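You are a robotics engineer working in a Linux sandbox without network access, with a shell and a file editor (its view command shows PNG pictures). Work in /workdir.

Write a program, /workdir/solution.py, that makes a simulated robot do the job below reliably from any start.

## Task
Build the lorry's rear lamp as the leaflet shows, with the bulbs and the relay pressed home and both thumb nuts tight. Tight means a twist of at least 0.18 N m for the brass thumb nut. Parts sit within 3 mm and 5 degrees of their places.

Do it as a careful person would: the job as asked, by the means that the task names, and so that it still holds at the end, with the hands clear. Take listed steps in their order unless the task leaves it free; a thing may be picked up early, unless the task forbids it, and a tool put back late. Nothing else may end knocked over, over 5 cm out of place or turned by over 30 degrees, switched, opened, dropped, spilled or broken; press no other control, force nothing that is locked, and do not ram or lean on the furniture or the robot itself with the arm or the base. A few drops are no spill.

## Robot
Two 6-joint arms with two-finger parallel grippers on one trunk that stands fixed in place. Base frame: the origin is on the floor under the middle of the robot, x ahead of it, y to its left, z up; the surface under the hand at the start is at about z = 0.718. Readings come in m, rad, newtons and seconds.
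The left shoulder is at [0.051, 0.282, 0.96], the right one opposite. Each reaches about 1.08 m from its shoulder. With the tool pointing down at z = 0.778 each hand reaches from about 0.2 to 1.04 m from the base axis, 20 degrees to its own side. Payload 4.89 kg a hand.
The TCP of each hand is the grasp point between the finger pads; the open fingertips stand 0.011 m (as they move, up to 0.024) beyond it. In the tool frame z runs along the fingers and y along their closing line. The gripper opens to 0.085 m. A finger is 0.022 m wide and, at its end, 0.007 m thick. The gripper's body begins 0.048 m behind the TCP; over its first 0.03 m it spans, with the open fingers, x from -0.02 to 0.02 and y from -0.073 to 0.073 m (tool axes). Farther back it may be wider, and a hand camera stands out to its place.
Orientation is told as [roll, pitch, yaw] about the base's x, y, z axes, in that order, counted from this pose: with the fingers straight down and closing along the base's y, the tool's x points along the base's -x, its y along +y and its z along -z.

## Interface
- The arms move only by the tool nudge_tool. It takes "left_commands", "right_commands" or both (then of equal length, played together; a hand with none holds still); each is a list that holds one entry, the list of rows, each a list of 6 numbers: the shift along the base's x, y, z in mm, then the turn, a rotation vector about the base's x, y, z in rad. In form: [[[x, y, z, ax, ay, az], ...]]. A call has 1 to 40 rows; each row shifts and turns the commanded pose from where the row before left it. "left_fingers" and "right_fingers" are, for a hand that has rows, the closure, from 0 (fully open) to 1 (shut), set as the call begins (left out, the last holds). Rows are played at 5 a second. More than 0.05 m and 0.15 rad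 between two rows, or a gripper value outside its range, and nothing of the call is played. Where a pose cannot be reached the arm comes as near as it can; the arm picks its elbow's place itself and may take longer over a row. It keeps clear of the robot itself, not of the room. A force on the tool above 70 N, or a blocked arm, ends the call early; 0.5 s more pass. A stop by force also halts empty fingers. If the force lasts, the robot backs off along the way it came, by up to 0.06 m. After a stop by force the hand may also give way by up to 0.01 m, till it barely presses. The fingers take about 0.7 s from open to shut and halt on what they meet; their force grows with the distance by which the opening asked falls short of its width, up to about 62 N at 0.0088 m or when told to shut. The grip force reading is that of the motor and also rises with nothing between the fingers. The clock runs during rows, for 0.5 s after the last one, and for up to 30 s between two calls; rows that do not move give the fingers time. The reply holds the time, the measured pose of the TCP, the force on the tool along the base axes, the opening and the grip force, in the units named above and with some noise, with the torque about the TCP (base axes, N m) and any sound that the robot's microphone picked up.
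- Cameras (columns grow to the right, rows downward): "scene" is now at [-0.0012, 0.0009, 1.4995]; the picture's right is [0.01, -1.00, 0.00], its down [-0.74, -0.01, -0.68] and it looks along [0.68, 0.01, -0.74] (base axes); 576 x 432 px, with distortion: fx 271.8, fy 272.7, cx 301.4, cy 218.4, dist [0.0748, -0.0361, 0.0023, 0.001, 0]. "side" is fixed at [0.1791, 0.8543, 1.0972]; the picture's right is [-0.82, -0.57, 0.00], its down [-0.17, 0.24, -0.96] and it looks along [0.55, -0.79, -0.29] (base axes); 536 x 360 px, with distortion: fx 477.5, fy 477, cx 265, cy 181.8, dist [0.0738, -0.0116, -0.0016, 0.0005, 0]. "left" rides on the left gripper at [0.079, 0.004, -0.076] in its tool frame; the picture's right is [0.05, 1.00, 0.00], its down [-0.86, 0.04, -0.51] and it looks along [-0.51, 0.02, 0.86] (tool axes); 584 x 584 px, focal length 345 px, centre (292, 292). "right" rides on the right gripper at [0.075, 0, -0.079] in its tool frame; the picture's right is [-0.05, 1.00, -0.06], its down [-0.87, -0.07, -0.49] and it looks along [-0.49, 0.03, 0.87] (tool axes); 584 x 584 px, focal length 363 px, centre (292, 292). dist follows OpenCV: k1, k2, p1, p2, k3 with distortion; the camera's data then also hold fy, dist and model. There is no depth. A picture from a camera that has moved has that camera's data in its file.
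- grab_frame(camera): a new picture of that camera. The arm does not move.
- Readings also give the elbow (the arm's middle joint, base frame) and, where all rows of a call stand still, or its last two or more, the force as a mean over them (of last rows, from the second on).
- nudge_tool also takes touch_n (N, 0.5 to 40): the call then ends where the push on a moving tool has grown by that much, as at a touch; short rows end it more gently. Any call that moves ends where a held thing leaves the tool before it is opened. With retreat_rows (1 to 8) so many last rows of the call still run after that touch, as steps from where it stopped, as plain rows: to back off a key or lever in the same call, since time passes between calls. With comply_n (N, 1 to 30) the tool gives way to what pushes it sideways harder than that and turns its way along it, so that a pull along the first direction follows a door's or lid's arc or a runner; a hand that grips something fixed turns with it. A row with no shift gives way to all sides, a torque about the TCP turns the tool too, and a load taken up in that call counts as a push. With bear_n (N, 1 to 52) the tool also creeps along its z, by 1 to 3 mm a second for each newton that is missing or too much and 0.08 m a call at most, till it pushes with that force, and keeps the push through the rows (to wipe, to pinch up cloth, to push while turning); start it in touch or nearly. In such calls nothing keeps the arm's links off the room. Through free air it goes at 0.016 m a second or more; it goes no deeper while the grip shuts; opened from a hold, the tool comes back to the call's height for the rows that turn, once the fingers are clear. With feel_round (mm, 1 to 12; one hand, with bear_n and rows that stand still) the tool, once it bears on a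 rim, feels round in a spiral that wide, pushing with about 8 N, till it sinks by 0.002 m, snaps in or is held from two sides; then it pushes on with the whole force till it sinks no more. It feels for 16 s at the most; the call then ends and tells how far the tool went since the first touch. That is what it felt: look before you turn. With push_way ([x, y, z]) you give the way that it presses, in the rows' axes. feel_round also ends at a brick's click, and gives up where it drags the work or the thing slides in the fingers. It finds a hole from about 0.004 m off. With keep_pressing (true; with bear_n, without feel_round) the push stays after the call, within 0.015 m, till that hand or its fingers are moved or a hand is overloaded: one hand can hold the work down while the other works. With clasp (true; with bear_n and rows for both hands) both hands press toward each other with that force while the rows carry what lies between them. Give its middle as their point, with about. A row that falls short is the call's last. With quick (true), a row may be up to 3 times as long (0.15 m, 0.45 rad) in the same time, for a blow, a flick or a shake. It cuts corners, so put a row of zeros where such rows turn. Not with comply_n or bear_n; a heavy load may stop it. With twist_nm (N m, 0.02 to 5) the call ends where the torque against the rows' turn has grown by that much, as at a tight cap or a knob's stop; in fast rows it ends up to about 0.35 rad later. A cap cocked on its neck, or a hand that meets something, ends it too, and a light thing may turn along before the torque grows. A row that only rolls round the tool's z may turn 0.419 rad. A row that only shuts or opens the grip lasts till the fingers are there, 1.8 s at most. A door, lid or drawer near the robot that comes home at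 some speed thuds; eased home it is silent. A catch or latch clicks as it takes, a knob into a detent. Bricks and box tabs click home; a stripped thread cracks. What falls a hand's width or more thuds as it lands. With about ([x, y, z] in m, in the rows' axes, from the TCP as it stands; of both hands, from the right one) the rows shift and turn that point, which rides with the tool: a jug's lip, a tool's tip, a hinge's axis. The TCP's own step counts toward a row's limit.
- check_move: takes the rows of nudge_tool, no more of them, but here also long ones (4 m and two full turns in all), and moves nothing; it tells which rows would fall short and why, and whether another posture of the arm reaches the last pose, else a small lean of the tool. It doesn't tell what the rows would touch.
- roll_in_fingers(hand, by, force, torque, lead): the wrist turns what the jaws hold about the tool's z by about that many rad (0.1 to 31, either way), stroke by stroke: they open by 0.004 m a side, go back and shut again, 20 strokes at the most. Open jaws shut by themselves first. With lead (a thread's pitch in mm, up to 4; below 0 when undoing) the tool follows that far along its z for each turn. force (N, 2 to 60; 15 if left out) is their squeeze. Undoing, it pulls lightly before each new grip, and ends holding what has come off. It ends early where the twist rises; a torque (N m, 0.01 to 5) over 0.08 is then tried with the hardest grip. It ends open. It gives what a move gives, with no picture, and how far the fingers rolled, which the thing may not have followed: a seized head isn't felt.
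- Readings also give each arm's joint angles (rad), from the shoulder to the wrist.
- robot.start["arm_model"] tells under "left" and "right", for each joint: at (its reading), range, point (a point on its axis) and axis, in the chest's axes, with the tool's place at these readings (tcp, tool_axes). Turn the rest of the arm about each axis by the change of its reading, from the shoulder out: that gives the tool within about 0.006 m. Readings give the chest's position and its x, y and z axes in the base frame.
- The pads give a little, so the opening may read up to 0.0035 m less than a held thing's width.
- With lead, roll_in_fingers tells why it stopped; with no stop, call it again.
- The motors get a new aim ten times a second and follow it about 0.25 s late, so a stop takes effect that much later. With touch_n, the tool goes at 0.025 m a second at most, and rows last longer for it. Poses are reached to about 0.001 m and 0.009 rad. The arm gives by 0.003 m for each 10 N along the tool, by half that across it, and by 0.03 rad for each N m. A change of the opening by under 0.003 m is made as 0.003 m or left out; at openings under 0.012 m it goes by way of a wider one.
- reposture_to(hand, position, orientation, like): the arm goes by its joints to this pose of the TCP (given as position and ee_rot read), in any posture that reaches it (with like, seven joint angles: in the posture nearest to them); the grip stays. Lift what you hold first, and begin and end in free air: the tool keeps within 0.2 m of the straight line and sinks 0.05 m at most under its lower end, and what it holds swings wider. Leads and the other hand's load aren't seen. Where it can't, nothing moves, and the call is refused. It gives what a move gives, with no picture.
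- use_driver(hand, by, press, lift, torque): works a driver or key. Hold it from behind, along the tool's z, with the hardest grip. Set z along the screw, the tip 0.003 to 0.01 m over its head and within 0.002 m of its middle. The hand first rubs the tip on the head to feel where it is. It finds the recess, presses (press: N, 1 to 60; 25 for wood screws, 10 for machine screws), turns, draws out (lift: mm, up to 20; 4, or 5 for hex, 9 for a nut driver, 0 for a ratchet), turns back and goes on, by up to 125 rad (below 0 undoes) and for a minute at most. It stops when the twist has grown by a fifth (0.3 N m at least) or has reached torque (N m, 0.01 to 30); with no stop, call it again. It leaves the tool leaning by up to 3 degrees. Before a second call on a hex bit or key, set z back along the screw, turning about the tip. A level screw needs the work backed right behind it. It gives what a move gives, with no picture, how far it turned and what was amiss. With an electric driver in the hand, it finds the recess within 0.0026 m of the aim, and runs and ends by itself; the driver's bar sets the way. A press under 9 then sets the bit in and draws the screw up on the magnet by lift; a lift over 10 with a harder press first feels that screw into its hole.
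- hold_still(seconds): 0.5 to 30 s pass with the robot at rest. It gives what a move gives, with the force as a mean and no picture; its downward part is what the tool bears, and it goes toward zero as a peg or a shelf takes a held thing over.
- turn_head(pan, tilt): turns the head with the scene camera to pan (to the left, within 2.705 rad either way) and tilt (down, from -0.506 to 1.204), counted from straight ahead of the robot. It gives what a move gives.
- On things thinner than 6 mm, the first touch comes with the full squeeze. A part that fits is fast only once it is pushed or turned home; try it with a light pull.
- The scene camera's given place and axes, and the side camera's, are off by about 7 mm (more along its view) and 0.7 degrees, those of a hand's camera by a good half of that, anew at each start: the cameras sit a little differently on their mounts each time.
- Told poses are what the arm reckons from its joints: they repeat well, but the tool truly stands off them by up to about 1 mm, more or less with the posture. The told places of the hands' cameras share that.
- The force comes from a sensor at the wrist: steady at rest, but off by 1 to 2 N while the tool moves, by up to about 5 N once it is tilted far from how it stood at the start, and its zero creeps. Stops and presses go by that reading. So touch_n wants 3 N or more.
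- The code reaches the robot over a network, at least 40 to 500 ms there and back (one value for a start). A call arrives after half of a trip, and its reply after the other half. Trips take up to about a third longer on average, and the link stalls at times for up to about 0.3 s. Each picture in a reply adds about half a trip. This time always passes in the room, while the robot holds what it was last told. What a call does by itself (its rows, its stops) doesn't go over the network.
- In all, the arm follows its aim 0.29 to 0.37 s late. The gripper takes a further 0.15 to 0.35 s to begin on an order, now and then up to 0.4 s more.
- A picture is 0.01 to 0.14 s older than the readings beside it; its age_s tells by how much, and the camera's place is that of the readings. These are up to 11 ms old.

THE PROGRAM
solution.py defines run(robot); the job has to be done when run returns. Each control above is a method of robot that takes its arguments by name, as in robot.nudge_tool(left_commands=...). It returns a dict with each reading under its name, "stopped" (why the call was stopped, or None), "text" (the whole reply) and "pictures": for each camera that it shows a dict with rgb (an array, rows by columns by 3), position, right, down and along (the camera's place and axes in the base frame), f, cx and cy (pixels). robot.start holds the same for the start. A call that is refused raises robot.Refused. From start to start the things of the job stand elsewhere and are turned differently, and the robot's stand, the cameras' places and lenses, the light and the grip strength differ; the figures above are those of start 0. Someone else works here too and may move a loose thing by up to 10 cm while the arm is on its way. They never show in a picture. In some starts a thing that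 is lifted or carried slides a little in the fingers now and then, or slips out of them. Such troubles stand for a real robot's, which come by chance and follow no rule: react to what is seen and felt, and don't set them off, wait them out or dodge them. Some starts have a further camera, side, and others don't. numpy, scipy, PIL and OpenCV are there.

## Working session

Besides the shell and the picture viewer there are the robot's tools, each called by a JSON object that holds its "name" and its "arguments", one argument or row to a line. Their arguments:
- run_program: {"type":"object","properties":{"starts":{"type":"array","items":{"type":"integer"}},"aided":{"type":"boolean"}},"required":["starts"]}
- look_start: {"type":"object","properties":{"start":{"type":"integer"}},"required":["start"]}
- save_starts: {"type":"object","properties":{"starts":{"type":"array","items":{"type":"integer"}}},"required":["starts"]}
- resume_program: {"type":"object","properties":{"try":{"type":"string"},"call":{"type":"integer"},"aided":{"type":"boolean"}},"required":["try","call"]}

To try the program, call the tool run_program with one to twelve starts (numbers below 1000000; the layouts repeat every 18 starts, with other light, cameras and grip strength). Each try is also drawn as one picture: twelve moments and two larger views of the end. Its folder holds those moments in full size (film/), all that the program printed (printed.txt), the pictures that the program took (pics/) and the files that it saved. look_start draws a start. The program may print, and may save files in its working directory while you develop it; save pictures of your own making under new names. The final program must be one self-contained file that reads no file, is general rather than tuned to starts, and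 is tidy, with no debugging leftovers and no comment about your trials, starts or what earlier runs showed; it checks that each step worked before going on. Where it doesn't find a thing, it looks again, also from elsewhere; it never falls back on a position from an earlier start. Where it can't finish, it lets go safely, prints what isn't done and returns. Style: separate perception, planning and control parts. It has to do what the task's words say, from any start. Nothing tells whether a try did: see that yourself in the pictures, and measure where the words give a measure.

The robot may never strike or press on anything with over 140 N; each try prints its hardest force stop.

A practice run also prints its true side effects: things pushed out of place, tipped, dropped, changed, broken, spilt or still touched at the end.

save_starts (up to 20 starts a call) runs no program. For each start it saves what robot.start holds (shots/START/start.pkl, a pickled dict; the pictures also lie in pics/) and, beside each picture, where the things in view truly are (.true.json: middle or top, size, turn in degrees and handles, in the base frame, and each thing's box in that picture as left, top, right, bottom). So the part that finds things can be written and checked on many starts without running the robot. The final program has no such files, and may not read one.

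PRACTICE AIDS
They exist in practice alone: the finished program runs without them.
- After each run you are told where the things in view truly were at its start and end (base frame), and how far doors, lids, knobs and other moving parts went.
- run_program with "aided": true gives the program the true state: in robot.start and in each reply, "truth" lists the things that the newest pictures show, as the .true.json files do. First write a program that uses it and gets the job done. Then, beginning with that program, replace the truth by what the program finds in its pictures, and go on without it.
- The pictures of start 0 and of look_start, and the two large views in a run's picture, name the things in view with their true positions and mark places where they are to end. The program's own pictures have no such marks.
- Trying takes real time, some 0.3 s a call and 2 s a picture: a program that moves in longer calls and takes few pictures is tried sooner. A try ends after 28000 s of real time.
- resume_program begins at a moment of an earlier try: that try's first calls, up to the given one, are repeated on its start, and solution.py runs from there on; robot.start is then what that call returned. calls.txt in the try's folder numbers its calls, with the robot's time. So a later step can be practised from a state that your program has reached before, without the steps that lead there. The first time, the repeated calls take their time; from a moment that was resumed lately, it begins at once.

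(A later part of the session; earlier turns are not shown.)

```bash
cd /workdir && cat src/a_head.py src/b_shapes.py
```

```text
"""Builds the lorry's rear lamp: reflectors, bulbs, lenses, bezel, thumb nuts, relay.

The file has five parts: geometry and the kit's shapes, perception, planning, control and the job.
Lengths are metres; the kit's drawings are in millimetres and are scaled to the kit as it is seen.
"""
import functools
import itertools
from collections import namedtuple

import cv2
import numpy as np
from scipy import ndimage, optimize
from scipy.spatial.transform import Rotation

MM = 0.001
DEG = np.pi / 180
EX, EY, EZ = np.eye(3)


# ======================================================================================
# Geometry
# ======================================================================================

def unit(v):
    return v / np.maximum(np.linalg.norm(v, axis=-1, keepdims=True), 1e-12)


def norm(v):
    return float(np.linalg.norm(v))


def cross(a, b):
    return np.array([a[1] * b[2] - a[2] * b[1], a[2] * b[0] - a[0] * b[2], a[0] * b[1] - a[1] * b[0]])


def flat(v):
    return np.asarray(v) * [1, 1, 0]


def heading(angle):
    return np.array([np.cos(angle), np.sin(angle), 0.0])


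def bearing(v):
    return float(np.arctan2(v[1], v[0]))


def wrap(angle):
    return (angle + np.pi) % (2 * np.pi) - np.pi


def turn(rotvec):
    return cv2.Rodrigues(np.asarray(rotvec, float))[0]


def rotvec_of(matrix):
    return Rotation.from_matrix(matrix).as_rotvec()


def angle_between(a, b):
    return float(np.arctan2(norm(cross(a, b)), np.dot(a, b)))


def swing(a, b):
    """The smallest rotation that takes direction a to direction b."""
    axis = cross(a, b)
    if norm(axis) < 1e-9:
        axis = cross(a, EX if abs(a[0]) < 0.9 else EY)
    return turn(unit(axis) * angle_between(a, b))


class Pose:
    """A place p and axes R (columns)."""

    def __init__(self, p=(0, 0, 0), R=np.eye(3)):
        self.p, self.R = np.array(p, float), np.array(R, float)

    x = property(lambda self: self.R[:, 0])
    y = property(lambda self: self.R[:, 1])
    z = property(lambda self: self.R[:, 2])

    def __matmul__(self, other):
        return Pose(self.p + self.R @ other.p, self.R @ other.R)

    def inverse(self):
        return Pose(-self.R.T @ self.p, self.R.T)

    def to_world(self, points):
        return np.asarray(points) @ self.R.T + self.p

    def to_local(self, points):
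        return (np.asarray(points) - self.p) @ self.R

    def shifted(self, by):
        return Pose(self.p + by, self.R)

    def turned(self, R, about=None):
        about = self.p if about is None else about
        return Pose(about + R @ (self.p - about), R @ self.R)


# ======================================================================================
# The kit and the hand as shapes
# ======================================================================================

def ring(radius, z, x=0.0, y=0.0, count=48):
    a = np.linspace(0, 2 * np.pi, count + 1)
    return np.column_stack([x + radius * np.cos(a), y + radius * np.sin(a), np.full(count + 1, float(z))])


def lathe(*profile):
    return np.vstack([ring(radius, z) for radius, z in profile])


def block(xs, ys, zs):
    return np.array(list(itertools.product(xs, ys, zs)), float)


def oblong(x, y, half_x, half_y, z):
    return np.array([(x + i * half_x, y + j * half_y, z) for i, j in ((-1, -1), (1, -1), (1, 1), (-1, 1), (-1, -1))])


def rounded_block(half_x, half_y, low, high, radius):
    ball = unit(block((-1, -0.4, 0, 0.4, 1), (-1, -0.4, 0, 0.4, 1), (-1, -0.4, 0, 0.4, 1)))
    core = np.array([half_x, half_y, (high - low) / 2]) - radius
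    return np.vstack([corner * core + radius * ball[(ball * corner >= 0).all(1)]
                      for corner in block((-1, 1), (-1, 1), (-1, 1))]) + EZ * (low + high) / 2


def inside_hull(hull, uv, margin):
    """Which pixels lie deeper than the margin inside a convex polygon."""
    sides = unit(np.roll(hull, -1, 0) - hull)
    inward = np.column_stack([-sides[:, 1], sides[:, 0]])
    return (uv @ inward.T - (hull * inward).sum(1)).min(1) > margin


class Shape:
    """Convex solids, which give a silhouette, and marks: edge lines that show from the side they face."""

    def __init__(self, size, solids=(), marks=(), middle=(0, 0, 0)):
        self.solids = [np.asarray(solid, float) * size for solid in solids]
        self.marks = [(np.asarray(line, float) * size, facing) for line, facing in marks]
        self.middle = np.array(middle, float) * size

    def edge_points(self, pose, view, spacing):
        """Points about `spacing` pixels apart on the edges, and the edges' directions, in the shape's axes."""
        eye = pose.to_local(view.eye.p)
        lines, hulls = [], []
        for solid in self.solids:
            uv = view.project(pose.to_world(solid))
            order = cv2.convexHull(uv.astype(np.float32), returnPoints=False)[:, 0]
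            hulls.append(uv[order])
            lines.append(solid[np.r_[order, order[0]]])
        lines += [line for line, facing in self.marks if unit(eye - line.mean(0)) @ facing > 0.12]
        points, directions = [np.zeros((0, 3))], [np.zeros((0, 3))]
        for index, line in enumerate(lines):
            uv = view.project(pose.to_world(line))
            length = np.r_[0, np.cumsum(np.minimum(np.linalg.norm(np.diff(uv, axis=0), axis=1), 900) + 1e-9)]
            at = np.interp(np.arange(spacing / 2, length[-1], spacing), length, np.arange(len(line)))
            piece = np.minimum(at.astype(int), len(line) - 2)
            along = line[piece + 1] - line[piece]
            here = line[piece] + along * (at - piece)[:, None]
            keep = np.full(len(here), True)
            if index < len(hulls) and len(hulls) > 1:
                pixels = view.project(pose.to_world(here))
                for hull in hulls[:index] + hulls[index + 1:]:
                    keep &= ~inside_hull(hull, pixels, 0.0)
            points.append(here[keep])
            directions.append(unit(along[keep]))
        return np.vstack(points), np.vstack(directions)


class Solid:
    """A box, or a cylinder along z, by the pose of its middle and its half sizes."""

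    def __init__(self, pose, half, is_round=False):
        self.pose, self.half, self.is_round = pose, np.array(half, float), is_round
        self.top = pose.p[2] + np.abs(pose.R[2]) @ self.half

    @classmethod
    def box(cls, extents, size=1.0):
        return cls(Pose(np.mean(extents, 1) * size), np.ptp(extents, axis=1) * size / 2)

    @classmethod
    def cylinder(cls, radius, heights, size, at=(0, 0)):
        return cls(Pose(np.r_[at, np.mean(heights)] * size), np.r_[radius, radius, np.ptp(heights) / 2] * size, True)

    def placed(self, frame, margin=0.0):
        return Solid(frame @ self.pose, self.half + margin, self.is_round)

    def corners(self):
        rim = ring(1, 0, count=12)[:-1] if self.is_round else block((-1, 1), (-1, 1), (0,))
        return self.pose.to_world(np.vstack([rim - EZ, rim + EZ]) * self.half)


class Obstacles:
    """Solids to keep clear of."""

    def __init__(self, solids):
        self.p, self.R = (np.array([getattr(solid.pose, key) for solid in solids]) for key in "pR")
        self.half, self.is_round, self.top = (np.array([getattr(solid, key) for solid in solids])
                                              for key in ("half", "is_round", "top"))

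    def distances(self, points, above=-np.inf):
        """Each point's distance from the nearest solid whose top is above that height; below zero inside one."""
        middle = points.mean(0)
        reach = np.linalg.norm(points - middle, axis=1).max()
        outside = np.abs(np.einsum("si,sij->sj", middle - self.p, self.R)) - self.half
        near = (np.linalg.norm(np.maximum(outside, 0), axis=1) < reach + 0.05) & (self.top > above)
        if not near.any():
            return np.full(len(points), 0.05)
        q, is_round = np.abs((points - self.p[near, None]) @ self.R[near]), self.is_round[near]
        q[is_round, :, 0], q[is_round, :, 1] = np.hypot(q[is_round, :, 0], q[is_round, :, 1]), 0
        q -= self.half[near, None]
        return (np.sqrt((np.maximum(q, 0) ** 2).sum(-1)) + np.minimum(q.max(-1), 0)).min(0)


OPEN = 0.085
TOOL_DOWN = np.diag([-1.0, 1.0, -1.0])


def fingertip(opening):
    """How far the fingertips stand beyond the TCP."""
    return np.sqrt(0.05715 ** 2 - (opening / 2 - 0.0056) ** 2) - 0.0332


def finger_sections(opening):
    """Cross-sections of one finger from its tip to the palm: z, half width, inner y, outer y in tool axes."""
    half, tip = opening / 2, fingertip(opening)
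    drawn = MM * np.array([(0, 11, 0, 7.5), (-8, 11, 0, 11), (-37, 11, 0, 14), (-39, 19.5, 0, 16), (-46, 19.5, -2, 32)])
    return np.vstack([drawn + [tip, 0, half, half], (-0.085, 0.0195, 0.008, 0.052 + half / 2)])


def hand_pieces(opening, margin=0.0012):
    """Convex pieces that cover the fingers and the palm, in tool axes."""
    slices = [block((-x - margin, x + margin), (inner - margin, outer + margin), (z + margin,))
              for z, x, inner, outer in finger_sections(opening)]
    fingers = [np.vstack(pair) * [1, side, 1] for pair in zip(slices, slices[1:]) for side in (1, -1)]
    return fingers + [block((-0.022, 0.022), (-0.05, 0.05), (-0.085, -0.055))]


SOCKETS = [(-80, 24), (0, 24), (80, 24)]
LENS_COLOURS = ["amber", "red", "white"]
STUDS = [(-146.5, 24), (146.5, 24)]
RELAY_SOCKET = (40, -42)
RACK_HOLES = [(-250, -35), (-250, 24), (-250, 83)]
POCKET = (340, 140)
TABLE = ((-1500, 1500), (-1500, 1500), (-100, -24))
BOARD = ((-390, 390), (-96, 204), (-24, -15))
RACK = ((-266.5, -233.5), (-52, 100), (-15, 1))
POCKET_BLOCK = ((320, 360), (120, 160), (-15, 0))
PLATE = ((-165, 165), (-66, 66), (-15, 0))
RIBS = [((x - 5, x + 5), (125, 185), (-15, -5)) for x in (-80, 80)]
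RELAY_BLOCK = ((22, 58), (-60, -24), (0, 8))
SOCKET_TOP, STUD_TOP, THREAD_TOP, RELAY_SEAT, BEZEL_SEAT, NUT_SEAT = 19, 27, 20.7, 8, 4, 14
LEAFLET_SLOPE = 60 * DEG
GLOBE, BULB_TOP, RELAY_TOP, BLADES, SNAP = 34, 47, 30, 11, 2.5


Grip = namedtuple("Grip", "pose width cost")


def grips_across(size, width, height, limits, pads, leans=(0, 12, 24, 35, 45, 55, 90, 135, 180), spins=(0,)):
    """Grips that close squarely across a part's axis at about this height, with the hand leaning off that axis.

    `pads` lists how far the fingertips reach past the axis and how far they are set aside towards the part's top.
    They stay within the limits of height. A grip's pose is that of the tool in the part's axes.
    """
    grips = []
    for spin, lean, (depth, aside) in itertools.product(spins, np.union1d(leans, np.negative(leans)) * DEG, pads):
        R = turn(EZ * spin * DEG) @ turn(EY * lean) @ TOOL_DOWN
        tip = EZ * height * size + R @ [aside if lean > 0 else -aside, 0, depth] * MM
        corner = 0.011 * abs(np.sin(lean))
        if np.cos(lean) > 0.1:
            tip[2] = max(tip[2], limits[0] * size + corner)
        elif np.cos(lean) < -0.1:
            tip[2] = min(tip[2], limits[1] * size - corner)
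        cost = 0.15 * (pads[0][0] - depth) + 0.06 * abs(aside)
        grips.append(Grip(Pose(tip - R[:, 2] * fingertip(width * size), R), width * size, cost))
    return grips


def grips_of_last_resort(rest, size):
    """Grips from above for a bulb that lies against something: across its cap, or from end to end."""
    ways = [(0, -27 * size, 0, 15.2 * size)]
    for skew, aside in ((0, 0), (0, 4), (0, -4), (12, -4), (-12, 4), (24, -5), (-24, 5)):
        width = (14.2 + 33.5 * np.cos(skew * DEG) + 7 * abs(np.sin(skew * DEG))) * size
        ways.append((skew - 90, aside * MM, 13 * size - width / 2, width))
    return [Grip(rest.inverse() @ Pose(R=turn(EZ * yaw * DEG))
                 @ Pose((x, y, 3 * MM + fingertip(width)), turn(EZ * spin) @ TOOL_DOWN), width, 1.0)
            for yaw, x, y, width in ways for spin in (0, np.pi)]


class Kind:
    """One kind of part. Its origin is the middle of its foot, and z is its axis.

    `body` lists the solids that it fills. `tilts` are the angles between its axis and the vertical at which it
    rests on a level surface, the usual one first, and `yaws` are those at which it then looks different.
    A turn about its axis by `symmetry` degrees leaves it as it was.
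    """

    def __init__(self, name, shape, body, grips, tilts, yaws=range(0, 360, 30), symmetry=15):
        self.name, self.shape, self.body, self.grips, self.tilts, self.yaws = name, shape, body, grips, tilts, yaws
        self.spins = [Pose(R=turn(EZ * spin * DEG)) for spin in range(0, 360, symmetry)]
        self.is_round = all(solid.is_round for solid in body)
        self.points = np.vstack([solid.corners() for solid in body])
        self.radius = np.linalg.norm(self.points - shape.middle, axis=1).max()
        self.height = self.points[:, 2].max()

    def middle(self, pose):
        return pose.to_world(self.shape.middle)

    def resting(self, R, floor=np.zeros(3)):
        """The pose with these axes whose lowest point is on the floor and whose middle is over that point of it."""
        return Pose(floor - flat(R @ self.shape.middle) - EZ * (self.points @ R[2]).min(), R)

    def rests(self, tilts):
        return [self.resting(turn(EZ * yaw * DEG) @ turn(EY * tilt * DEG))
                for tilt in tilts for yaw in ([0] if self.is_round and tilt % 180 == 0 else self.yaws)]


class Kit:
    """The kit's shapes at one scale.

    The housing's origin is the middle of its plate's top, with x to the right and y away from the robot;
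    the board, the bulb rack and the relay's pocket are fixed to it.
    """

    def __init__(self, scale):
        self.scale = scale
        self.mm = size = scale * MM

        def drums(*steps):
            return [Solid.cylinder(radius, heights, size) for radius, heights in steps]

        def faces(way, *rings):
            return [(ring(*circle), way * EZ) for circle in rings]

        self.housing = Shape(size, [rounded_block(165, 66, -15, 0.2, 2.4)],
                             faces(1, *[(8.25, SOCKET_TOP, *at) for at in SOCKETS])
                             + [(oblong(*RELAY_SOCKET, 18, 18, RELAY_SEAT), EZ)])

        shape = Shape(size, [lathe((24.9, 0), (24.9, 24.6), (24.2, 25.8))],
                      faces(1, (23.4, 26)) + faces(0.135, (10.6, 1.5)) + faces(-1, (10.6, 0), (24.9, 0)), (0, 0, 20))
        grips = grips_across(size, 49.6, 16, (3, 23), [(10, 0), (6, 4)])
        self.reflector = Kind("reflector", shape, drums((25, (0, 26))), grips, (0, 180, 90))

        shape = Shape(size, [lathe((31.5, 0), (31.5, 3.5)), lathe((27.5, 3.5), (27.5, 52.2), (21.5, 55.6))],
                      faces(0.2, (10, 56.2), (20, 56.2)) + faces(-1, (25.5, 0), (31.5, 0)), (0, 0, 40))
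        grips = grips_across(size, 55, 34, (8, 53), [(14, 0), (6, 4)])
        self.lens = Kind("lens", shape, drums((31.5, (0, 4)), (27.5, (4, 56))), grips, (0, 180, 94.5))

        shape = Shape(size, [lathe((13, 5), (13, 14.6))],
                      faces(1, (13, 14.6), (3, 14.8)) + faces(-1, (9, 0), (3, 0), (13, 5)), (0, 0, 10))
        grips = grips_across(size, 26, 10, (3.5, 12.5), [(6, 0), (6, 4), (6, -4)])
        self.nut = Kind("thumb nut", shape, drums((9, (0, 5)), (13, (5, 15))), grips, (0, 180, 90))

        globe = lathe((7.6, 19), (11.6, 26.5), (13, GLOBE), (11.6, 41), (7.2, 45.7), (1, 47.3))
        self.globe = Shape(size, [globe], middle=(0, 0, GLOBE))
        shape = Shape(size, [globe, lathe((6.5, 0), (7.6, 1.2), (7.6, 19.5))], middle=(0, 0, GLOBE))
        grips = grips_across(size, 25.6, GLOBE, (0, 99), [(8, 0), (8, 4), (7.5, -4), (6, -5)],
                             (0, 25, 35, 45, 55, 80, 100))
        self.bulb = Kind("bulb", shape, drums((7.6, (0, BULB_TOP)), (11, (26, 41)), (12.7, (32, 36))), grips, (80,))
        self.bulb.grips += grips_of_last_resort(self.bulb.rests(self.bulb.tilts)[0], size)

        cube = rounded_block(14, 14, 0, RELAY_TOP, 2)
        blades = [((x - dx, x + dx), (y - dy, y + dy), (-BLADES, 0))
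                  for x, y, dx, dy in ((-7.5, 2, 0.5, 3.15), (7.5, 2, 0.5, 3.15), (0, -7.5, 3.15, 0.5))]
        self.blades = Shape(size, [block(*blade) for blade in blades])
        body = [Solid.box(box, size) for box in [((-14, 14), (-14, 14), (0, RELAY_TOP))] + blades]
        grips = grips_across(size, 28, 17, (3.5, 27), [(9, 0), (4, 0), (-4, 0)], spins=(0, 90, 180, 270))
        shape = Shape(size, [cube], middle=(0, 0, 15))
        self.relay = Kind("relay", shape, body, grips, (90, 180, 0), range(0, 90, 18), 360)

        tab = np.array([(114, -13.5, 10), (160, -13.5, 10), (160, 13.5, 10), (114, 13.5, 10)])
        marks = faces(1, *[(radius, 10, x) for x, _ in SOCKETS for radius in (28.8, 34.2)],
                      *[(4.4, 10, x) for x, _ in STUDS]) + [(tab, EZ), (tab * [-1, 1, 1], EZ)]
        body = [Solid.cylinder(36, (0, 10), size, (x, 0)) for x, _ in SOCKETS]
        body.append(Solid.box(((-160, 160), (-13.5, 13.5), (0, 10)), size))
        grips = grips_across(size, 72, 5, (-1, 10), [(6, 4)], (0, 10, 20, 30), range(-45, 46, 15))
        self.bezel = Kind("bezel", Shape(size, [], marks, (0, 0, 5)), body, grips, (0,), range(0, 180, 4), 180)
```

```bash
cd /workdir && cat src/k_control.py src/n_fitter.py src/z_job.py
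```

```text
# ======================================================================================
# Control
# ======================================================================================

REST = np.zeros(6)
SQUEEZE = 5 * MM
TABLE_HEIGHT = 0.72


class Mishap(Exception):
    """A move didn't go as planned; it is worth looking and trying again."""


class Trouble(Exception):
    """The job can't go on."""


class Hand:
    """Moves one arm, works its fingers and takes its pictures.

    `part` is what it holds, at the pose `held` in tool axes and with the fingers `width` apart.
    """

    def __init__(self, robot, side, readings):
        self.robot, self.side, self.readings = robot, side, readings
        self.arm = Arm(readings["arm_model"][side], Pose(readings["chest position"], np.array(readings["chest axes"]).T))
        self.mount_error, self.bias, self.heard = Pose(), np.zeros(3), ""
        self.part = self.held = self.width = None
        self.aim = self.tool
        self.camera = self.tool.inverse() @ View(readings["pictures"][side]).told

    def reading(self, name):
        return np.array(self.readings[f"{self.side}_{name}"])

    @property
    def tool(self):
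        axes = Rotation.from_euler("xyz", self.reading("ee_rot")).as_matrix() @ TOOL_DOWN
        return Pose(self.reading("position") + self.bias, axes)

    opening = property(lambda self: float(self.reading("opening")))
    force = property(lambda self: self.reading("wrist_force"))
    holds = property(lambda self: self.opening > self.width - 3 * MM and self.reading("gripper_force") > 6)
    load = property(lambda self: self.held.to_world(self.part.kind.points) if self.part else None)

    def call(self, control, **arguments):
        """Runs one of the robot's controls. Gives why it stopped early, or None."""
        reply = getattr(self.robot, control)(**arguments)
        self.readings.update(reply)
        self.heard = str(reply.get("heard") or "")
        return reply["stopped"]

    def play(self, rows, opening=None, **how):
        if opening is not None:
            how[f"{self.side}_fingers"] = float(np.clip(1 - opening / OPEN, 0, 1))
        return self.call("nudge_tool", **{f"{self.side}_commands": [np.array(rows, float).tolist()]}, **how)

    def move(self, corners, stride=0.04, rest=0, **how):
        """Goes through the corners, pausing at each. Gives why it stopped early, or None."""
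        poses = [self.aim]
        for corner in corners:
            if norm(corner.p - poses[-1].p) + norm(corner.R - poses[-1].R) > 1e-6:
                poses += poses[1:][-1:]
                poses += self.arm.between(poses[-1], corner, stride, 0.3 if how.get("quick") else 0.13)
        rows = [np.r_[(b.p - a.p) / MM, rotvec_of(b.R @ a.R.T)] for a, b in zip(poses, poses[1:])] + [REST] * rest
        for first in range(0, len(rows), 40):
            stopped = self.play(rows[first:first + 40], **how)
            if stopped:
                self.aim = self.tool
                return stopped
        self.aim = poses[-1]
        return None

    def shift(self, by, **how):
        return self.move([self.aim.shifted(by)], **how)

    def settle(self, within=0.6 * MM):
        """Trims the arm until it stands at its aim."""
        for gain in (1.0, 0.7, 0.5):
            miss, skew = self.aim.p - self.tool.p, rotvec_of(self.aim.R @ self.tool.R.T)
            if norm(miss) < within and norm(skew) < 0.008:
                return
            row = gain * np.r_[miss / MM, skew]
            self.play([row / max(1, norm(miss) / 0.04, norm(skew) / 0.12), REST])

    def set_fingers(self, opening):
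        self.play([REST] * 2, opening)
        self.play([REST])

    def look(self):
        picture = self.robot.grab_frame(camera=self.side)["pictures"][self.side]
        return View(dict(picture, position=picture["position"] + self.bias), self.mount_error, self.tool, self.opening)


class Arms:
    """Both arms, of which one works while the other waits at its berth."""

    def __init__(self, robot):
        readings = dict(robot.start)
        self.hands = [Hand(robot, side, readings) for side in ("left", "right")]
        self.skyline = Obstacles([Solid.box(((0, 2), (-2, 2), (0, TABLE_HEIGHT + 0.1)))])
        self.working = None

    def hand_of(self, arm):
        return next(hand for hand in self.hands if hand.arm is arm)

    def nearest(self, point):
        return min(self.hands, key=lambda hand: norm(hand.arm.shoulder - point) - 0.08 * (hand is self.working))

    def park(self, hand):
        hand.move(route(hand.arm, hand.aim, hand.arm.berth, self.skyline, OPEN), 0.05, quick=True)

    def travel(self, hand, goal, obstacles, opening=None):
        """Takes a hand round the obstacles to a pose, gently if it holds something."""
        if self.working not in (None, hand):
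            self.park(self.working)
        self.working = hand
        corners = route(hand.arm, hand.aim, goal, obstacles, max(hand.opening, opening or 0), hand.load)
        if hand.part:
            stopped = hand.move(corners, 0.03, rest=1)
        else:
            stopped = hand.move(corners, 0.05, rest=1, opening=opening, quick=True)
        if stopped:
            raise Mishap(stopped)


class Fitter:
    """Picks parts up, sets them in, presses them home and tightens them."""

    NUT_TORQUE = 0.3
    HARDEST_PRESS = 56.0

    def __init__(self, arms, scout):
        self.arms, self.scout, self.site, self.kit = arms, scout, scout.site, scout.site.kit

    def bring(self, part, seat):
        """Takes a part to its seat, with as many looks and new grips as that needs."""
        shunned, why = [], "it kept needing a new grip"
        for _ in range(9):
            try:
                self.scout.inspect(part)
                if part.is_at(seat.pose):
                    return
                plan = plan_transfer([hand.arm for hand in self.arms.hands], self.site, part, seat, shunned)
                if plan is None:
                    raise Mishap("no grip has room")
                shunned.append(plan.pick.tool)
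                hand = self.arms.hand_of(plan.arm)
                self.take(hand, part, plan)
                if self.set_down(hand, plan) and plan.place is seat:
                    return
            except Mishap as mishap:
                why = str(mishap)
                self.let_go()
        raise Trouble(f"a {part.kind.name} did not get to its seat: {why}")

    def take(self, hand, part, plan):
        """Grips a part, provided it still lies where it was seen."""
        tool, width = plan.pick.tool, plan.grip.width
        self.arms.travel(hand, clear_of(tool, part.kind, part.pose), self.site.obstacles(), plan.pick.opening)
        hand.settle()
        if not seen_at(self.kit, part.kind, part.pose, hand.look()):
            raise Mishap("it was no longer where it had been seen")
        if not hand.move([tool], 0.005, touch_n=5):
            hand.settle()
        miss = hand.tool.to_local(tool.p)
        if norm(miss) > 3 * MM:
            raise Mishap("the fingers did not get round it")
        hand.set_fingers(width - SQUEEZE)
        if abs(hand.opening - width) > 3 * MM:
            hand.set_fingers(max(plan.pick.opening, hand.opening + 6 * MM))
            raise Mishap("the fingers did not close on it")
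        hand.part, hand.width = part, hand.opening
        hand.held = plan.grip.pose.inverse().shifted(miss * (1, 0, 1))

    def check_hold(self, hand):
        if not hand.holds:
            raise Mishap("it slipped out of the fingers")

    def set_down(self, hand, plan):
        """Sets the held part in its place and lets go. Gives whether it is then seen there."""
        part, place, opening = hand.part, plan.place, plan.put.opening
        obstacles, goal = self.site.obstacles(part), plan.put.tool @ plan.grip.pose.inverse()
        tool, entry = goal @ hand.held.inverse(), EZ * (place.rim - place.release)
        self.arms.travel(hand, tool.shifted(entry + 0.016 * EZ), obstacles)
        for reach in (4, 6, 8):
            self.check_hold(hand)
            hand.held = in_the_hand(part.kind, hand.held, hand.look())
            tool = aligned(hand.arm, tool, part.kind, hand.held, goal, opening, obstacles)
            if tool is None:
                raise Mishap("it had swung in the fingers")
            if norm(tool.R - hand.aim.R) > 0.2:
                self.arms.travel(hand, tool.shifted(entry + 0.016 * EZ), obstacles)
            if self.lower(hand, tool.shifted(-EZ * place.release), place.rim, reach):
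                break
            hand.shift(EZ * (tool.p + entry + 0.016 * EZ - hand.aim.p), stride=0.008, rest=1)
        else:
            raise Mishap("it would not go in")
        hand.shift(EZ * (place.release + 0.5 * MM), stride=0.005)
        self.release(hand, opening, Pose(place.pose.p, goal.R))
        return place.rim > 0 and seen_at(self.kit, part.kind, part.pose, hand.look())

    def lower(self, hand, tool, rim, reach):
        """Lowers the held part till it rests, feeling for its seat if it lands short. Gives whether it got there."""
        def height():
            self.check_hold(hand)
            return (hand.tool.p - tool.p)[2]

        if not hand.move([tool.shifted(EZ * (rim + 0.005))], 0.005, touch_n=5):
            hand.settle()
        short = max(2.5 * MM, min(0.3 * rim, 5 * MM)) if rim else 0.02
        for _ in range(3):
            touched = hand.shift(-EZ * (height() + 0.008), stride=0.003, touch_n=5)
            before = height()
            if before < short:
                return bool(touched) or not rim
            hand.play([REST] * 2, bear_n=8, feel_round=reach, push_way=[0, 0, -1])
            hand.aim = Pose(hand.tool.p, hand.aim.R)
            if before - height() < 1.5 * MM:
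                break
        return False

    def release(self, hand, opening, pose):
        """Opens the fingers, notes the part's pose and lifts the hand clear of it."""
        part, hand.part = hand.part, None
        part.pose = pose
        hand.set_fingers(opening)
        hand.move([clear_of(hand.aim, part.kind, pose)], 0.012, rest=1)

    def let_go(self):
        """Frees the working hand: what it still holds is set down on the open table."""
        hand = self.arms.working
        if hand.part and hand.holds:
            pose = hand.aim @ hand.held
            rest = hand.part.kind.resting(pose.R, free_spots(self.site, hand.part, pose.p)[0])
            above = hand.aim.shifted(rest.p - pose.p + 0.02 * EZ)
            hand.move(route(hand.arm, hand.aim, above, self.site.obstacles(hand.part), hand.opening, hand.load), 0.03)
            if hand.holds:
                hand.shift(-0.035 * EZ, stride=0.004, touch_n=5)
        if hand.part:
            self.release(hand, hand.width + 0.01, hand.tool @ hand.held)
        else:
            hand.shift(way_up(hand.aim) * 0.03, stride=0.012)

    def hover_over(self, point, width, part):
        """Brings an upright hand above a point that its fingertips are to reach. Gives the hand and that pose."""
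        tools = [Pose(point + EZ * fingertip(width), turn(EZ * yaw * DEG) @ TOOL_DOWN) for yaw in range(0, 360, 15)]
        options = [(best_stance(hand.arm, tools, width, self.site.obstacles(part)), hand) for hand in self.arms.hands]
        stance, hand = min(options, key=lambda option: option[0].cost - (option[1] is self.arms.working))
        if not stance.tool:
            raise Trouble(f"there is no room for the hand at a {part.kind.name}")
        above = clear_of(stance.tool, part.kind, part.pose)
        self.arms.travel(hand, above, self.site.obstacles(), min(stance.opening, width + 0.01))
        hand.play([REST] * 3)
        hand.settle()
        return hand, stance.tool

    def press_home(self, part, seat):
        """Presses on a part's top with shut fingers, ever harder, till it snaps in."""
        hand, tool = self.hover_over(seat.pose.p + EZ * part.kind.height, 0.0, part)
        above, idle = hand.aim, hand.force[2]

        def feel_top():
            touched = hand.move([tool.shifted(-0.009 * EZ)], 0.002, touch_n=4)
            return (hand.tool.p - tool.p)[2] if touched else -np.inf

        before, snapped = feel_top(), False
        if abs(before) > 4.5 * MM:
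            raise Mishap("it did not stand in its socket")
        for _ in range(16):
            stopped = hand.shift(-0.0025 * EZ)
            snapped = any(sound in hand.heard for sound in ("snap", "click"))
            if stopped or snapped or hand.force[2] - idle > self.HARDEST_PRESS:
                break
        hand.move([above], 0.01, rest=1)
        if not snapped:
            after = feel_top()
            hand.move([above], 0.01, rest=1)
            if after > max(before, 0) - 0.6 * SNAP * self.kit.mm:
                raise Mishap("it did not snap home")
        part.pose = seat.pose.shifted(-EZ * SNAP * self.kit.mm)
        if not seen_at(self.kit, part.kind, part.pose, hand.look()):
            raise Mishap("it was not seen in its socket")

    def tighten(self, nut, seat):
        """Runs a thumb nut down its stud till it is tight on the bezel."""
        home = seat.pose.shifted(EZ * (NUT_SEAT - THREAD_TOP) * self.kit.mm)
        hand, tool = self.hover_over(home.p + EZ * 7 * self.kit.mm, nut.kind.grips[0].width, nut)
        stopped = None
        for _ in range(6):
            upright = Pose(tool.p, swing(hand.aim.z, -EZ) @ hand.aim.R)
            if hand.move([upright], 0.004, touch_n=5) and norm(hand.tool.p - tool.p) > 3 * MM:
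                raise Mishap("the fingers did not get round it")
            hand.settle()
            stopped = hand.call("roll_in_fingers", hand=hand.side, by=20, force=15, torque=self.NUT_TORQUE, lead=1.0)
            hand.aim = hand.tool
            if stopped:
                break
        hand.move([clear_of(hand.aim, nut.kind, seat.pose)], 0.012, rest=1)
        if "torque asked" not in (stopped or ""):
            raise Mishap("it did not come tight")
        if not seen_at(self.kit, nut.kind, home, hand.look()):
            raise Mishap("it was not seen down on the bezel")
        nut.pose = home


# ======================================================================================
# The job
# ======================================================================================

def leaflet_steps(site):
    """The steps in the leaflet's order, each as its name, the kind and colour of its part, and its seat."""
    for kind, seats in site.seats.items():
        sides = {1: [""], 2: ["left ", "right "], 3: ["left ", "middle ", "right "]}[len(seats)]
        for index, seat in enumerate(seats):
            yield sides[index] + kind.name, kind, LENS_COLOURS[index] if kind is site.kit.lens else None, seat


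def do_step(fitter, kind, colour, seat):
    """Fits one part, the one with most room round it, and makes it fast if it is to be."""
    site, kit, why = fitter.site, fitter.kit, None
    loose = [part for part in site.parts if part.kind is kind and not part.seated and colour in (None, part.colour)]
    part = max(loose, key=lambda part: elbow_room(site, part))
    fasten = {kit.bulb: fitter.press_home, kit.relay: fitter.press_home, kit.nut: fitter.tighten}.get(kind)
    for _ in range(3):
        try:
            fitter.bring(part, seat)
            if fasten:
                fasten(part, seat)
            part.seated = True
            return
        except Mishap as mishap:
            why = mishap
            fitter.let_go()
    raise Trouble(f"a {kind.name} is not fast: {why}")


def run(robot):
    arms, fitter, to_do = Arms(robot), None, ["the whole lamp"]
    try:
        scout = Scout(robot, arms)
        steps = list(leaflet_steps(scout.set_up()))
        fitter, to_do = Fitter(arms, scout), [name for name, *_ in steps]
        for name, *step in steps:
            do_step(fitter, *step)
            to_do.remove(name)
    except (Trouble, Mishap, robot.Refused) as trouble:
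        print(f"Stopped: {trouble}.")
        if fitter:
            fitter.let_go()
    if arms.working:
        arms.park(arms.working)
    print("Not done: " + ", ".join(to_do) + "." if to_do else "The lamp is built.")
```

```bash
cd /workdir && cat src/c_edges.py src/d_site.py
```

```text
# ======================================================================================
# Perception: pictures and the fitting of shapes to their edges
# ======================================================================================

def sample(image, uv):
    """Bilinear look-up at pixel places of any array shape; zero outside the image."""
    places = np.ascontiguousarray(uv, np.float32).reshape(-1, 2)
    count = len(places)
    places = np.pad(places, ((0, -count % 1024 or 1024 * (count == 0)), (0, 0)))
    values = cv2.remap(image, places.reshape(-1, 1024, 2), None, cv2.INTER_LINEAR)
    return values.reshape((-1,) + image.shape[2:])[:count].reshape(np.shape(uv)[:-1] + image.shape[2:])


def blur(image, sigma):
    return cv2.GaussianBlur(image, (0, 0), sigma) if sigma else image


def edge_field(rgb):
    """Sharp edges as (cos 2a, sin 2a) of their normal's angle a, near length 1 whatever their contrast."""
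    r, g, b = np.moveaxis(rgb.astype(np.float32), 2, 0)
    xx = xy = yy = 0
    for channel in ((r + g + b) / 3, (r - b) / 2, (2 * g - r - b) / 4):
        band = blur(channel, 0.9) - 0.8 * blur(channel, 3.0)
        gx, gy = (cv2.Scharr(band, cv2.CV_32F, i, 1 - i) / 32 for i in (1, 0))
        grain = np.hypot(np.percentile(np.hypot(gx, gy)[:len(gx) // 2], 40), 0.15) ** 2
        xx, xy, yy = xx + gx * gx / grain, xy + gx * gy / grain, yy + gy * gy / grain
    strength = (xx + yy).astype(np.float32)
    peak = cv2.dilate(strength, cv2.getStructuringElement(cv2.MORPH_ELLIPSE, (5, 5)))
    return (np.dstack([xx - yy, 2 * xy]) / (peak + 30)[..., None]).astype(np.float32)


class View:
    """One picture with its camera. `clear` is 1 where the hand's own fingers don't hide the room."""

    def __init__(self, picture, mount_error=Pose(), tool=None, opening=None):
        self.rgb = np.ascontiguousarray(picture["rgb"])
        axes = np.array([picture["right"], picture["down"], picture["along"]], float).T
        self.told = Pose(picture["position"], Rotation.from_matrix(axes).as_matrix())
        self.eye = self.told @ mount_error
        self.f = np.array([picture["f"], picture.get("fy", picture["f"])], float)
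        self.centre = np.array([picture["cx"], picture["cy"]]) - 0.5
        self.distortion = picture.get("dist")
        self.tool, self.opening = tool, opening
        self.clear = np.zeros(self.rgb.shape[:2], np.uint8)
        self._edges = {}
        self.mask_hand()

    def mask_hand(self):
        self.clear[3:-3, 3:-3] = 1
        if self.tool is not None:
            for piece in hand_pieces(self.opening):
                self.hide(self.tool.to_world(piece))

    def hide(self, points):
        """Leaves out the part of the picture that the hull of these points covers."""
        points = points[self.depth(points) > 0.01]
        if len(points) > 2:
            hull = cv2.convexHull(np.clip(self.project(points), -9000, 9000).round().astype(np.int32))
            cv2.fillConvexPoly(self.clear, hull, 0)

    def depth(self, points):
        return (points - self.eye.p) @ self.eye.z

    def project(self, points):
        q = self.eye.to_local(points)
        xy = q[..., :2] / np.maximum(q[..., 2:], 1e-4)
        if self.distortion is not None:
            r2 = np.minimum((xy * xy).sum(-1, keepdims=True), 2.5)
            xy = xy * (1 + self.distortion[0] * r2 + self.distortion[1] * r2 * r2)
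        return xy * self.f + self.centre

    def sees(self, points):
        return sample(self.clear, self.project(points)) > 0

    def colours(self, points):
        return sample(self.rgb, self.project(points)).astype(np.float32)

    def edges(self, spread=0.0):
        if spread not in self._edges:
            self._edges[spread] = (blur(self.edges(), spread) * np.float32(np.hypot(1, spread)) if spread
                                   else edge_field(self.rgb))
        return self._edges[spread]


class Outline:
    """The visible edges of a shape in one view: points in the room, their pixels and picture normals."""

    def __init__(self, shape, pose, view, spacing=2.5, whole=False):
        local, along = shape.edge_points(pose, view, spacing)
        points = pose.to_world(local)
        uv = view.project(points)
        tangent = unit(view.project(pose.to_world(local + 1e-4 * along)) - uv)
        keep = np.full(len(uv), True) if whole else sample(view.clear, uv) > 0
        self.view, self.share = view, keep.mean() if len(keep) else 0.0
        self.points, self.uv = points[keep], uv[keep]
        self.normal = tangent[keep][:, ::-1] * [1, -1]
        nx, ny = self.normal.T
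        self.code = np.stack([nx * nx - ny * ny, 2 * nx * ny], -1).astype(np.float32)

    def evidence(self, uv, spread=0.0):
        return (sample(self.view.edges(spread), uv) * self.code).sum(-1)

    def support(self, evidence):
        """The mean evidence in the direction of edge that has the least, so that stripes don't pass for a part."""
        weights = np.exp(2 * self.code @ ring(1, 0, count=6)[:-1, :2].T).astype(np.float32)
        return (evidence @ (weights / weights.sum(0))).min(-1)

    def pull(self):
        """Pixels along the normal for each metre that a point moves along the base axes."""
        eye = self.view.eye
        q = eye.to_local(self.points)
        n = self.normal * self.view.f
        return np.column_stack([n, -(n * q[:, :2]).sum(1) / q[:, 2]]) / q[:, 2:] @ eye.R.T


def match(shape, pose, views):
    """How well the pictures' edges bear the shape out, from about 0 to 1."""
    lines = [line for line in (Outline(shape, pose, view) for view in views) if line.share > 0.25]
    if not lines:
        return 0.0
    scores = [line.support(line.evidence(line.uv)) for line in lines]
    return float(np.average(scores, weights=[line.share for line in lines]))


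def scan(shape, pose, views, shifts, spread=1.0, spacing=5.0):
    """The match for each of many small shifts of the pose."""
    total, weight = np.zeros(len(shifts)), np.full(len(shifts), 0.2)
    for view in views:
        line = Outline(shape, pose, view, spacing, whole=True)
        if len(line.uv):
            slopes = np.array([view.project(line.points + MM * axis) - line.uv for axis in np.eye(3)]) / MM
            uv = (shifts.astype(np.float32) @ slopes.reshape(3, -1).astype(np.float32)).reshape(len(shifts), -1, 2)
            uv += line.uv.astype(np.float32)
            seen = sample(view.clear, uv)
            total += line.support(line.evidence(uv, spread) * seen)
            weight += seen.mean(1)
    return total / weight


def freedoms(shifts=(), turns=()):
    """Ways in which a fit may move a pose; each vector's length is how far it is expected to."""
    return np.array([np.r_[v, 0, 0, 0] for v in shifts] + [np.r_[0, 0, 0, v] for v in turns], float).T


def solve_on_edges(lines, jacobian, state, window):
    """One robust step for unknowns with unit priors: each outline point goes to its likeliest edge."""
    offsets = np.arange(-2.5 * window - 1, 2.5 * window + 1.1, 1.0)
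    profile = np.hstack([line.evidence(line.uv + offsets[:, None, None] * line.normal) for line in lines]).T
    before, here, after = profile[:, :-2], profile[:, 1:-1], profile[:, 2:]
    height = np.where((here >= before) & (here > after) & (here > 0.1), here, 0)
    place = offsets[1:-1] + np.clip(0.5 * (after - before) / np.maximum(2 * here - before - after, 1e-6), -0.5, 0.5)
    rows, step = np.arange(len(profile)), np.zeros(len(state))
    for width in window * np.array([1.0, 0.8, 0.6, 0.5]):
        miss = place - (jacobian @ step)[:, None]
        liking = height / (1 + (miss / width) ** 2)
        best = liking.argmax(1)
        weighted = jacobian.T * liking[rows, best] ** 2 / (1 + window ** 2)
        step = np.linalg.solve(weighted @ jacobian + np.eye(len(state)), weighted @ place[rows, best] - state)
    return step


def fit(shape, pose, views, free, windows=(3.0, 2.0, 1.3, 1.0), about=None):
    """Moves the pose within its freedoms until the outline lies on the edges. Gives the pose and its match."""
    start, state = pose, np.zeros(free.shape[1])
    about = pose.to_world(shape.middle) if about is None else about
    for window in windows:
        lines = [line for line in (Outline(shape, pose, view) for view in views) if len(line.uv) > 8]
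        if not lines:
            return pose, 0.0
        pulls, points = np.vstack([line.pull() for line in lines]), np.vstack([line.points for line in lines])
        jacobian = np.hstack([pulls, np.cross(points - about - (free @ state)[:3], pulls)]) @ free
        state = state + solve_on_edges(lines, jacobian, state, window)
        twist = free @ state
        pose = start.turned(turn(twist[3:]), about).shifted(twist[:3])
    return pose, match(shape, pose, views)


def lattice(*reaches):
    """All sums of steps along the given (direction, reach, step) triples."""
    runs = [np.outer(np.arange(-int(reach / step), int(reach / step) + 1) * step, way) for way, reach, step in reaches]
    total = np.zeros((1, 3))
    for run_ in runs:
        total = (total[:, None] + run_[None]).reshape(-1, 3)
    return total


def search(shape, guesses, views, shifts, free, tries=3, spread=1.0, spacing=5.0):
    """Scans round each guess, fits the best few and gives the best pose with its match."""
    peaks = []
    for guess in guesses:
        scores = scan(shape, guess, views, shifts, spread, spacing)
        peaks.append((scores.max(), guess.shifted(shifts[scores.argmax()])))
    peaks.sort(key=lambda peak: -peak[0])
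    fits = [fit(shape, pose, views, free(pose) if callable(free) else free) for _, pose in peaks[:tries]]
    return max(fits, key=lambda found: found[1])


# ======================================================================================
# Perception: the housing, and the hand cameras' true mounts
# ======================================================================================

def floor_grid(frame, xs, ys, step):
    """Points of a level grid in a frame, as an image with the frame's y along its rows."""
    x, y = np.meshgrid(np.arange(*xs, step), np.arange(*ys, step))
    return frame.to_world(np.stack([x, y, np.zeros_like(x)], -1))


def spot_housing(view, height):
    """The dark housing on its wooden board in a wide picture: a rough pose and how well it matches."""
    step, best = 0.004, (None, -1.0)
    local = floor_grid(Pose(), (-0.42, 0.42), (-0.14, 0.2), step) / (0.97 * MM)

    def within(box):
        return ((local[..., :2] > [box[0][0], box[1][0]]) & (local[..., :2] < [box[0][1], box[1][1]])).all(-1)

    pattern = np.dstack([within(BOARD) & ~within(PLATE), ~within(PLATE)]).astype(np.float32)
    for yaw in np.arange(-120, -59, 1.5) * DEG:
        frame = Pose((0.7, 0, height), turn(EZ * yaw))
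        grid = floor_grid(frame, (-0.8, 0.8), (-0.45, 0.5), step)
        red, green, blue = np.moveaxis(np.log(view.colours(grid) + 25), 2, 0)
        warm = np.clip(2 * (red - blue - np.median(red - blue)), 0, 1)
        light = np.clip(1 + 2 * (green - np.median(green)), 0, 1)
        scores = cv2.matchTemplate(np.dstack([warm, light]), pattern, cv2.TM_CCOEFF_NORMED)
        _, score, _, (column, row) = cv2.minMaxLoc(scores)
        if score > best[1]:
            best = Pose(grid[row, column] + frame.R @ [0.42, 0.14, 0], frame.R), score
    return best


def housing_in(view, kit, guess, reach):
    """The housing as one picture alone shows it."""
    ray = unit(guess.p - view.eye.p)
    guesses = [guess.turned(turn(EZ * yaw * DEG)).shifted(ray * depth * MM)
               for yaw in (-3, -1.5, 0, 1.5, 3) for depth in range(-30, 31, 6)]
    shifts = lattice((guess.x, reach, 2.5 * MM), (guess.y, reach, 2.5 * MM))
    pose, _ = search(kit.housing, guesses, [view], shifts, freedoms(0.02 * np.eye(3), 0.03 * np.eye(3)),
                     spread=2.5, spacing=12)
    return fit(kit.housing, pose, [view], freedoms(0.02 * np.eye(3), 0.03 * np.eye(3)))


def calibrate(views, guess):
    """Finds the one camera mount, housing pose and kit scale that explain all pictures of the housing.

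    Gives the mount's error, the pose, the scale and each picture's match.
    """
    kit = Kit(0.97)
    sigma = np.r_[[0.01] * 3, [0.02] * 3, [0.1] * 3, 0.2, 0.1]

    def unpack(state):
        v = state * sigma
        return Pose(v[:3], turn(v[3:6])), guess.turned(turn(EZ * v[9])).shifted(v[6:9]), kit.scale * (1 + v[10])

    def misses(state, lines, drawn):
        mount, pose, scale = unpack(state)
        for view in views:
            view.eye = view.told @ mount
        return np.concatenate([((line.view.project(pose.to_world(points * scale)) - line.uv) * line.normal).sum(1)
                               for line, points in zip(lines, drawn)])

    alone = [(view, *housing_in(view, kit, guess, 0.04)) for view in views]
    alone = [(Outline(kit.housing, pose, view, 10), pose) for view, pose, score in alone if score > 0.4]
    if len(alone) < 4:
        return Pose(), guess, kit.scale, np.zeros(len(views))
    drawn = [pose.to_local(line.points) / kit.scale for line, pose in alone]
    state = np.zeros(len(sigma))
    for loss in ("soft_l1", "cauchy"):
        state = optimize.least_squares(misses, state, args=([line for line, _ in alone], drawn), loss=loss).x
    for window in (3.0, 2.0, 1.3, 1.0, None):
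        mount, pose, scale = unpack(state)
        shape = Kit(scale).housing
        for view in views:
            view.eye = view.told @ mount
            view.mask_hand()
        if window:
            lines = [Outline(shape, pose, view) for view in views]
            drawn = [pose.to_local(line.points) / scale for line in lines]
            jacobian = np.column_stack([misses(state + 1e-4 * way, lines, drawn) / 1e-4 for way in np.eye(len(state))])
            state = state + solve_on_edges(lines, jacobian, state, window)
    return mount, pose, scale, np.array([match(shape, pose, [view]) for view in views])


class Place:
    """Where a part comes to rest, how far above that it enters its seat, and how far above it is let go."""

    def __init__(self, pose, rim=0.0, release=0.0):
        self.pose, self.rim, self.release = pose, rim, release


class Site:
    """The table as far as it is known: the housing on its board, the things round it and the kit's parts."""

    def __init__(self, frame, kit):
        self.frame, self.kit = frame, kit
        self.parts = ([Part(kit.bezel)] + [Part(kit.lens, colour) for colour in LENS_COLOURS] + [Part(kit.relay, "blue")]
                      + [Part(kind) for kind in [kit.reflector] * 3 + [kit.nut] * 2 + [kit.bulb] * 3])
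        behind_board = self.at(0, BOARD[1][1], TABLE[2][1]) @ Pose(R=turn(EX * LEAFLET_SLOPE))
        self.others = [Solid.box(((-280, 280), (0, 330), (-200, 0)), MM).placed(behind_board)]
        solids = [Solid.box(box, kit.mm) for box in [TABLE, BOARD, PLATE, RACK, POCKET_BLOCK, RELAY_BLOCK] + RIBS]
        solids += [Solid.cylinder(10.4, (0, SOCKET_TOP), kit.mm, at) for at in SOCKETS]
        solids += [Solid.cylinder(3, (0, STUD_TOP), kit.mm, at) for at in STUDS]
        self.fixed = [solid.placed(frame) for solid in solids]

        def seats(spots, height, rim, release=0.0):
            return [Place(self.at(*spot, height), (rim - height) * kit.mm, release) for spot in spots]

        self.seats = {kit.reflector: seats(SOCKETS, 0, SOCKET_TOP),
                      kit.bulb: seats(SOCKETS, SNAP, SOCKET_TOP, 7.5 * MM),
                      kit.lens: seats(SOCKETS, 0, kit.reflector.height / kit.mm),
                      kit.bezel: seats(SOCKETS[1:2], BEZEL_SEAT, kit.lens.height / kit.mm),
                      kit.nut: seats(STUDS, THREAD_TOP, STUD_TOP),
                      kit.relay: seats([RELAY_SOCKET], RELAY_SEAT + SNAP, RELAY_SEAT + BLADES)}
        self.holders = {kit.bulb: [self.at(*hole, -12) for hole in RACK_HOLES], kit.relay: [self.at(*POCKET)]}

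    def sockets(self, kind):
        """The poses at which something holds a part of this kind upright."""
        return self.holders.get(kind, []) + [seat.pose for seat in self.seats[kind]]

    def at(self, x, y, z=0):
        """The pose at these millimetres of the housing's drawing."""
        return Pose(self.frame.to_world(np.r_[x, y, z] * self.kit.mm), self.frame.R)

    def drawn(self, points):
        return self.frame.to_local(points) / self.kit.mm

    def floor(self, points):
        """The points of the table, the board or the housing's plate that lie under these."""
        q = self.drawn(points)
        q[..., 2] = TABLE[2][1]
        for xs, ys, zs in (BOARD, PLATE):
            over = ((q[..., :2] > (xs[0], ys[0])) & (q[..., :2] < (xs[1], ys[1]))).all(-1)
            q[..., 2] = np.where(over, zs[1], q[..., 2])
        return self.frame.to_world(q * self.kit.mm)

    def obstacles(self, without=None):
        return Obstacles(self.fixed + self.others + [solid for part in self.parts if part is not without
                                                     for solid in part.solids()])

    def skyline(self):
        """Obstacles that hold wherever the loose parts are."""
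        return Obstacles(self.others + [Solid.box((*TABLE[:2], (-100, 56)), self.kit.mm).placed(self.frame)])


def find_leaflet(site, views):
    """The leaflet on its stand behind the board, as a solid."""
    sheet = Shape(MM, [], [(oblong(0, 150, 210, 150, 0), EZ)], (0, 100, 0))
    foot = site.at(0, BOARD[1][1] + 30)
    guesses = [foot @ Pose(R=turn(EZ * yaw * DEG) @ turn(EX * LEAFLET_SLOPE)) for yaw in range(-8, 9)]
    free = freedoms([0.01 * EX, 0.01 * EY], [0.02 * EZ])
    pose, _ = search(sheet, guesses, views, lattice((foot.x, 0.08, 0.004), (foot.y, 0.04, 0.003)), free, 3, 2.0, 15)
    return Solid.box(((-215, 215), (-10, 310), (-200, 5)), MM).placed(pose)


def find_cloth(site, view):
    """The teal cloth that lies beside the board, as slices: low ones to its hem and high ones within."""
    step = 0.012
    grid = floor_grid(site.at(0, 0, TABLE[2][1]), (-0.8, 0.8), (-0.35, 0.35), step)
    red, green, blue = np.moveaxis(np.log(view.colours(grid + 0.015 * EZ) + 10), 2, 0)
    teal = (green - red - np.median(green - red) > 0.25) & (np.abs(green - blue - np.median(green - blue)) < 0.25)
    inward = ndimage.distance_transform_edt(ndimage.binary_opening(ndimage.binary_closing(teal), iterations=2))
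    solids = []
    for inset, height in ((0, 0.025), (2, 0.065)):
        for row, columns in ndimage.find_objects(ndimage.label(inward > inset, [[0] * 3, [1] * 3, [0] * 3])[0]):
            cells = grid[row, columns][0]
            solids.append(Solid(Pose(cells.mean(0), site.frame.R), (len(cells) * step / 2, step / 2, height)))
    return solids
```

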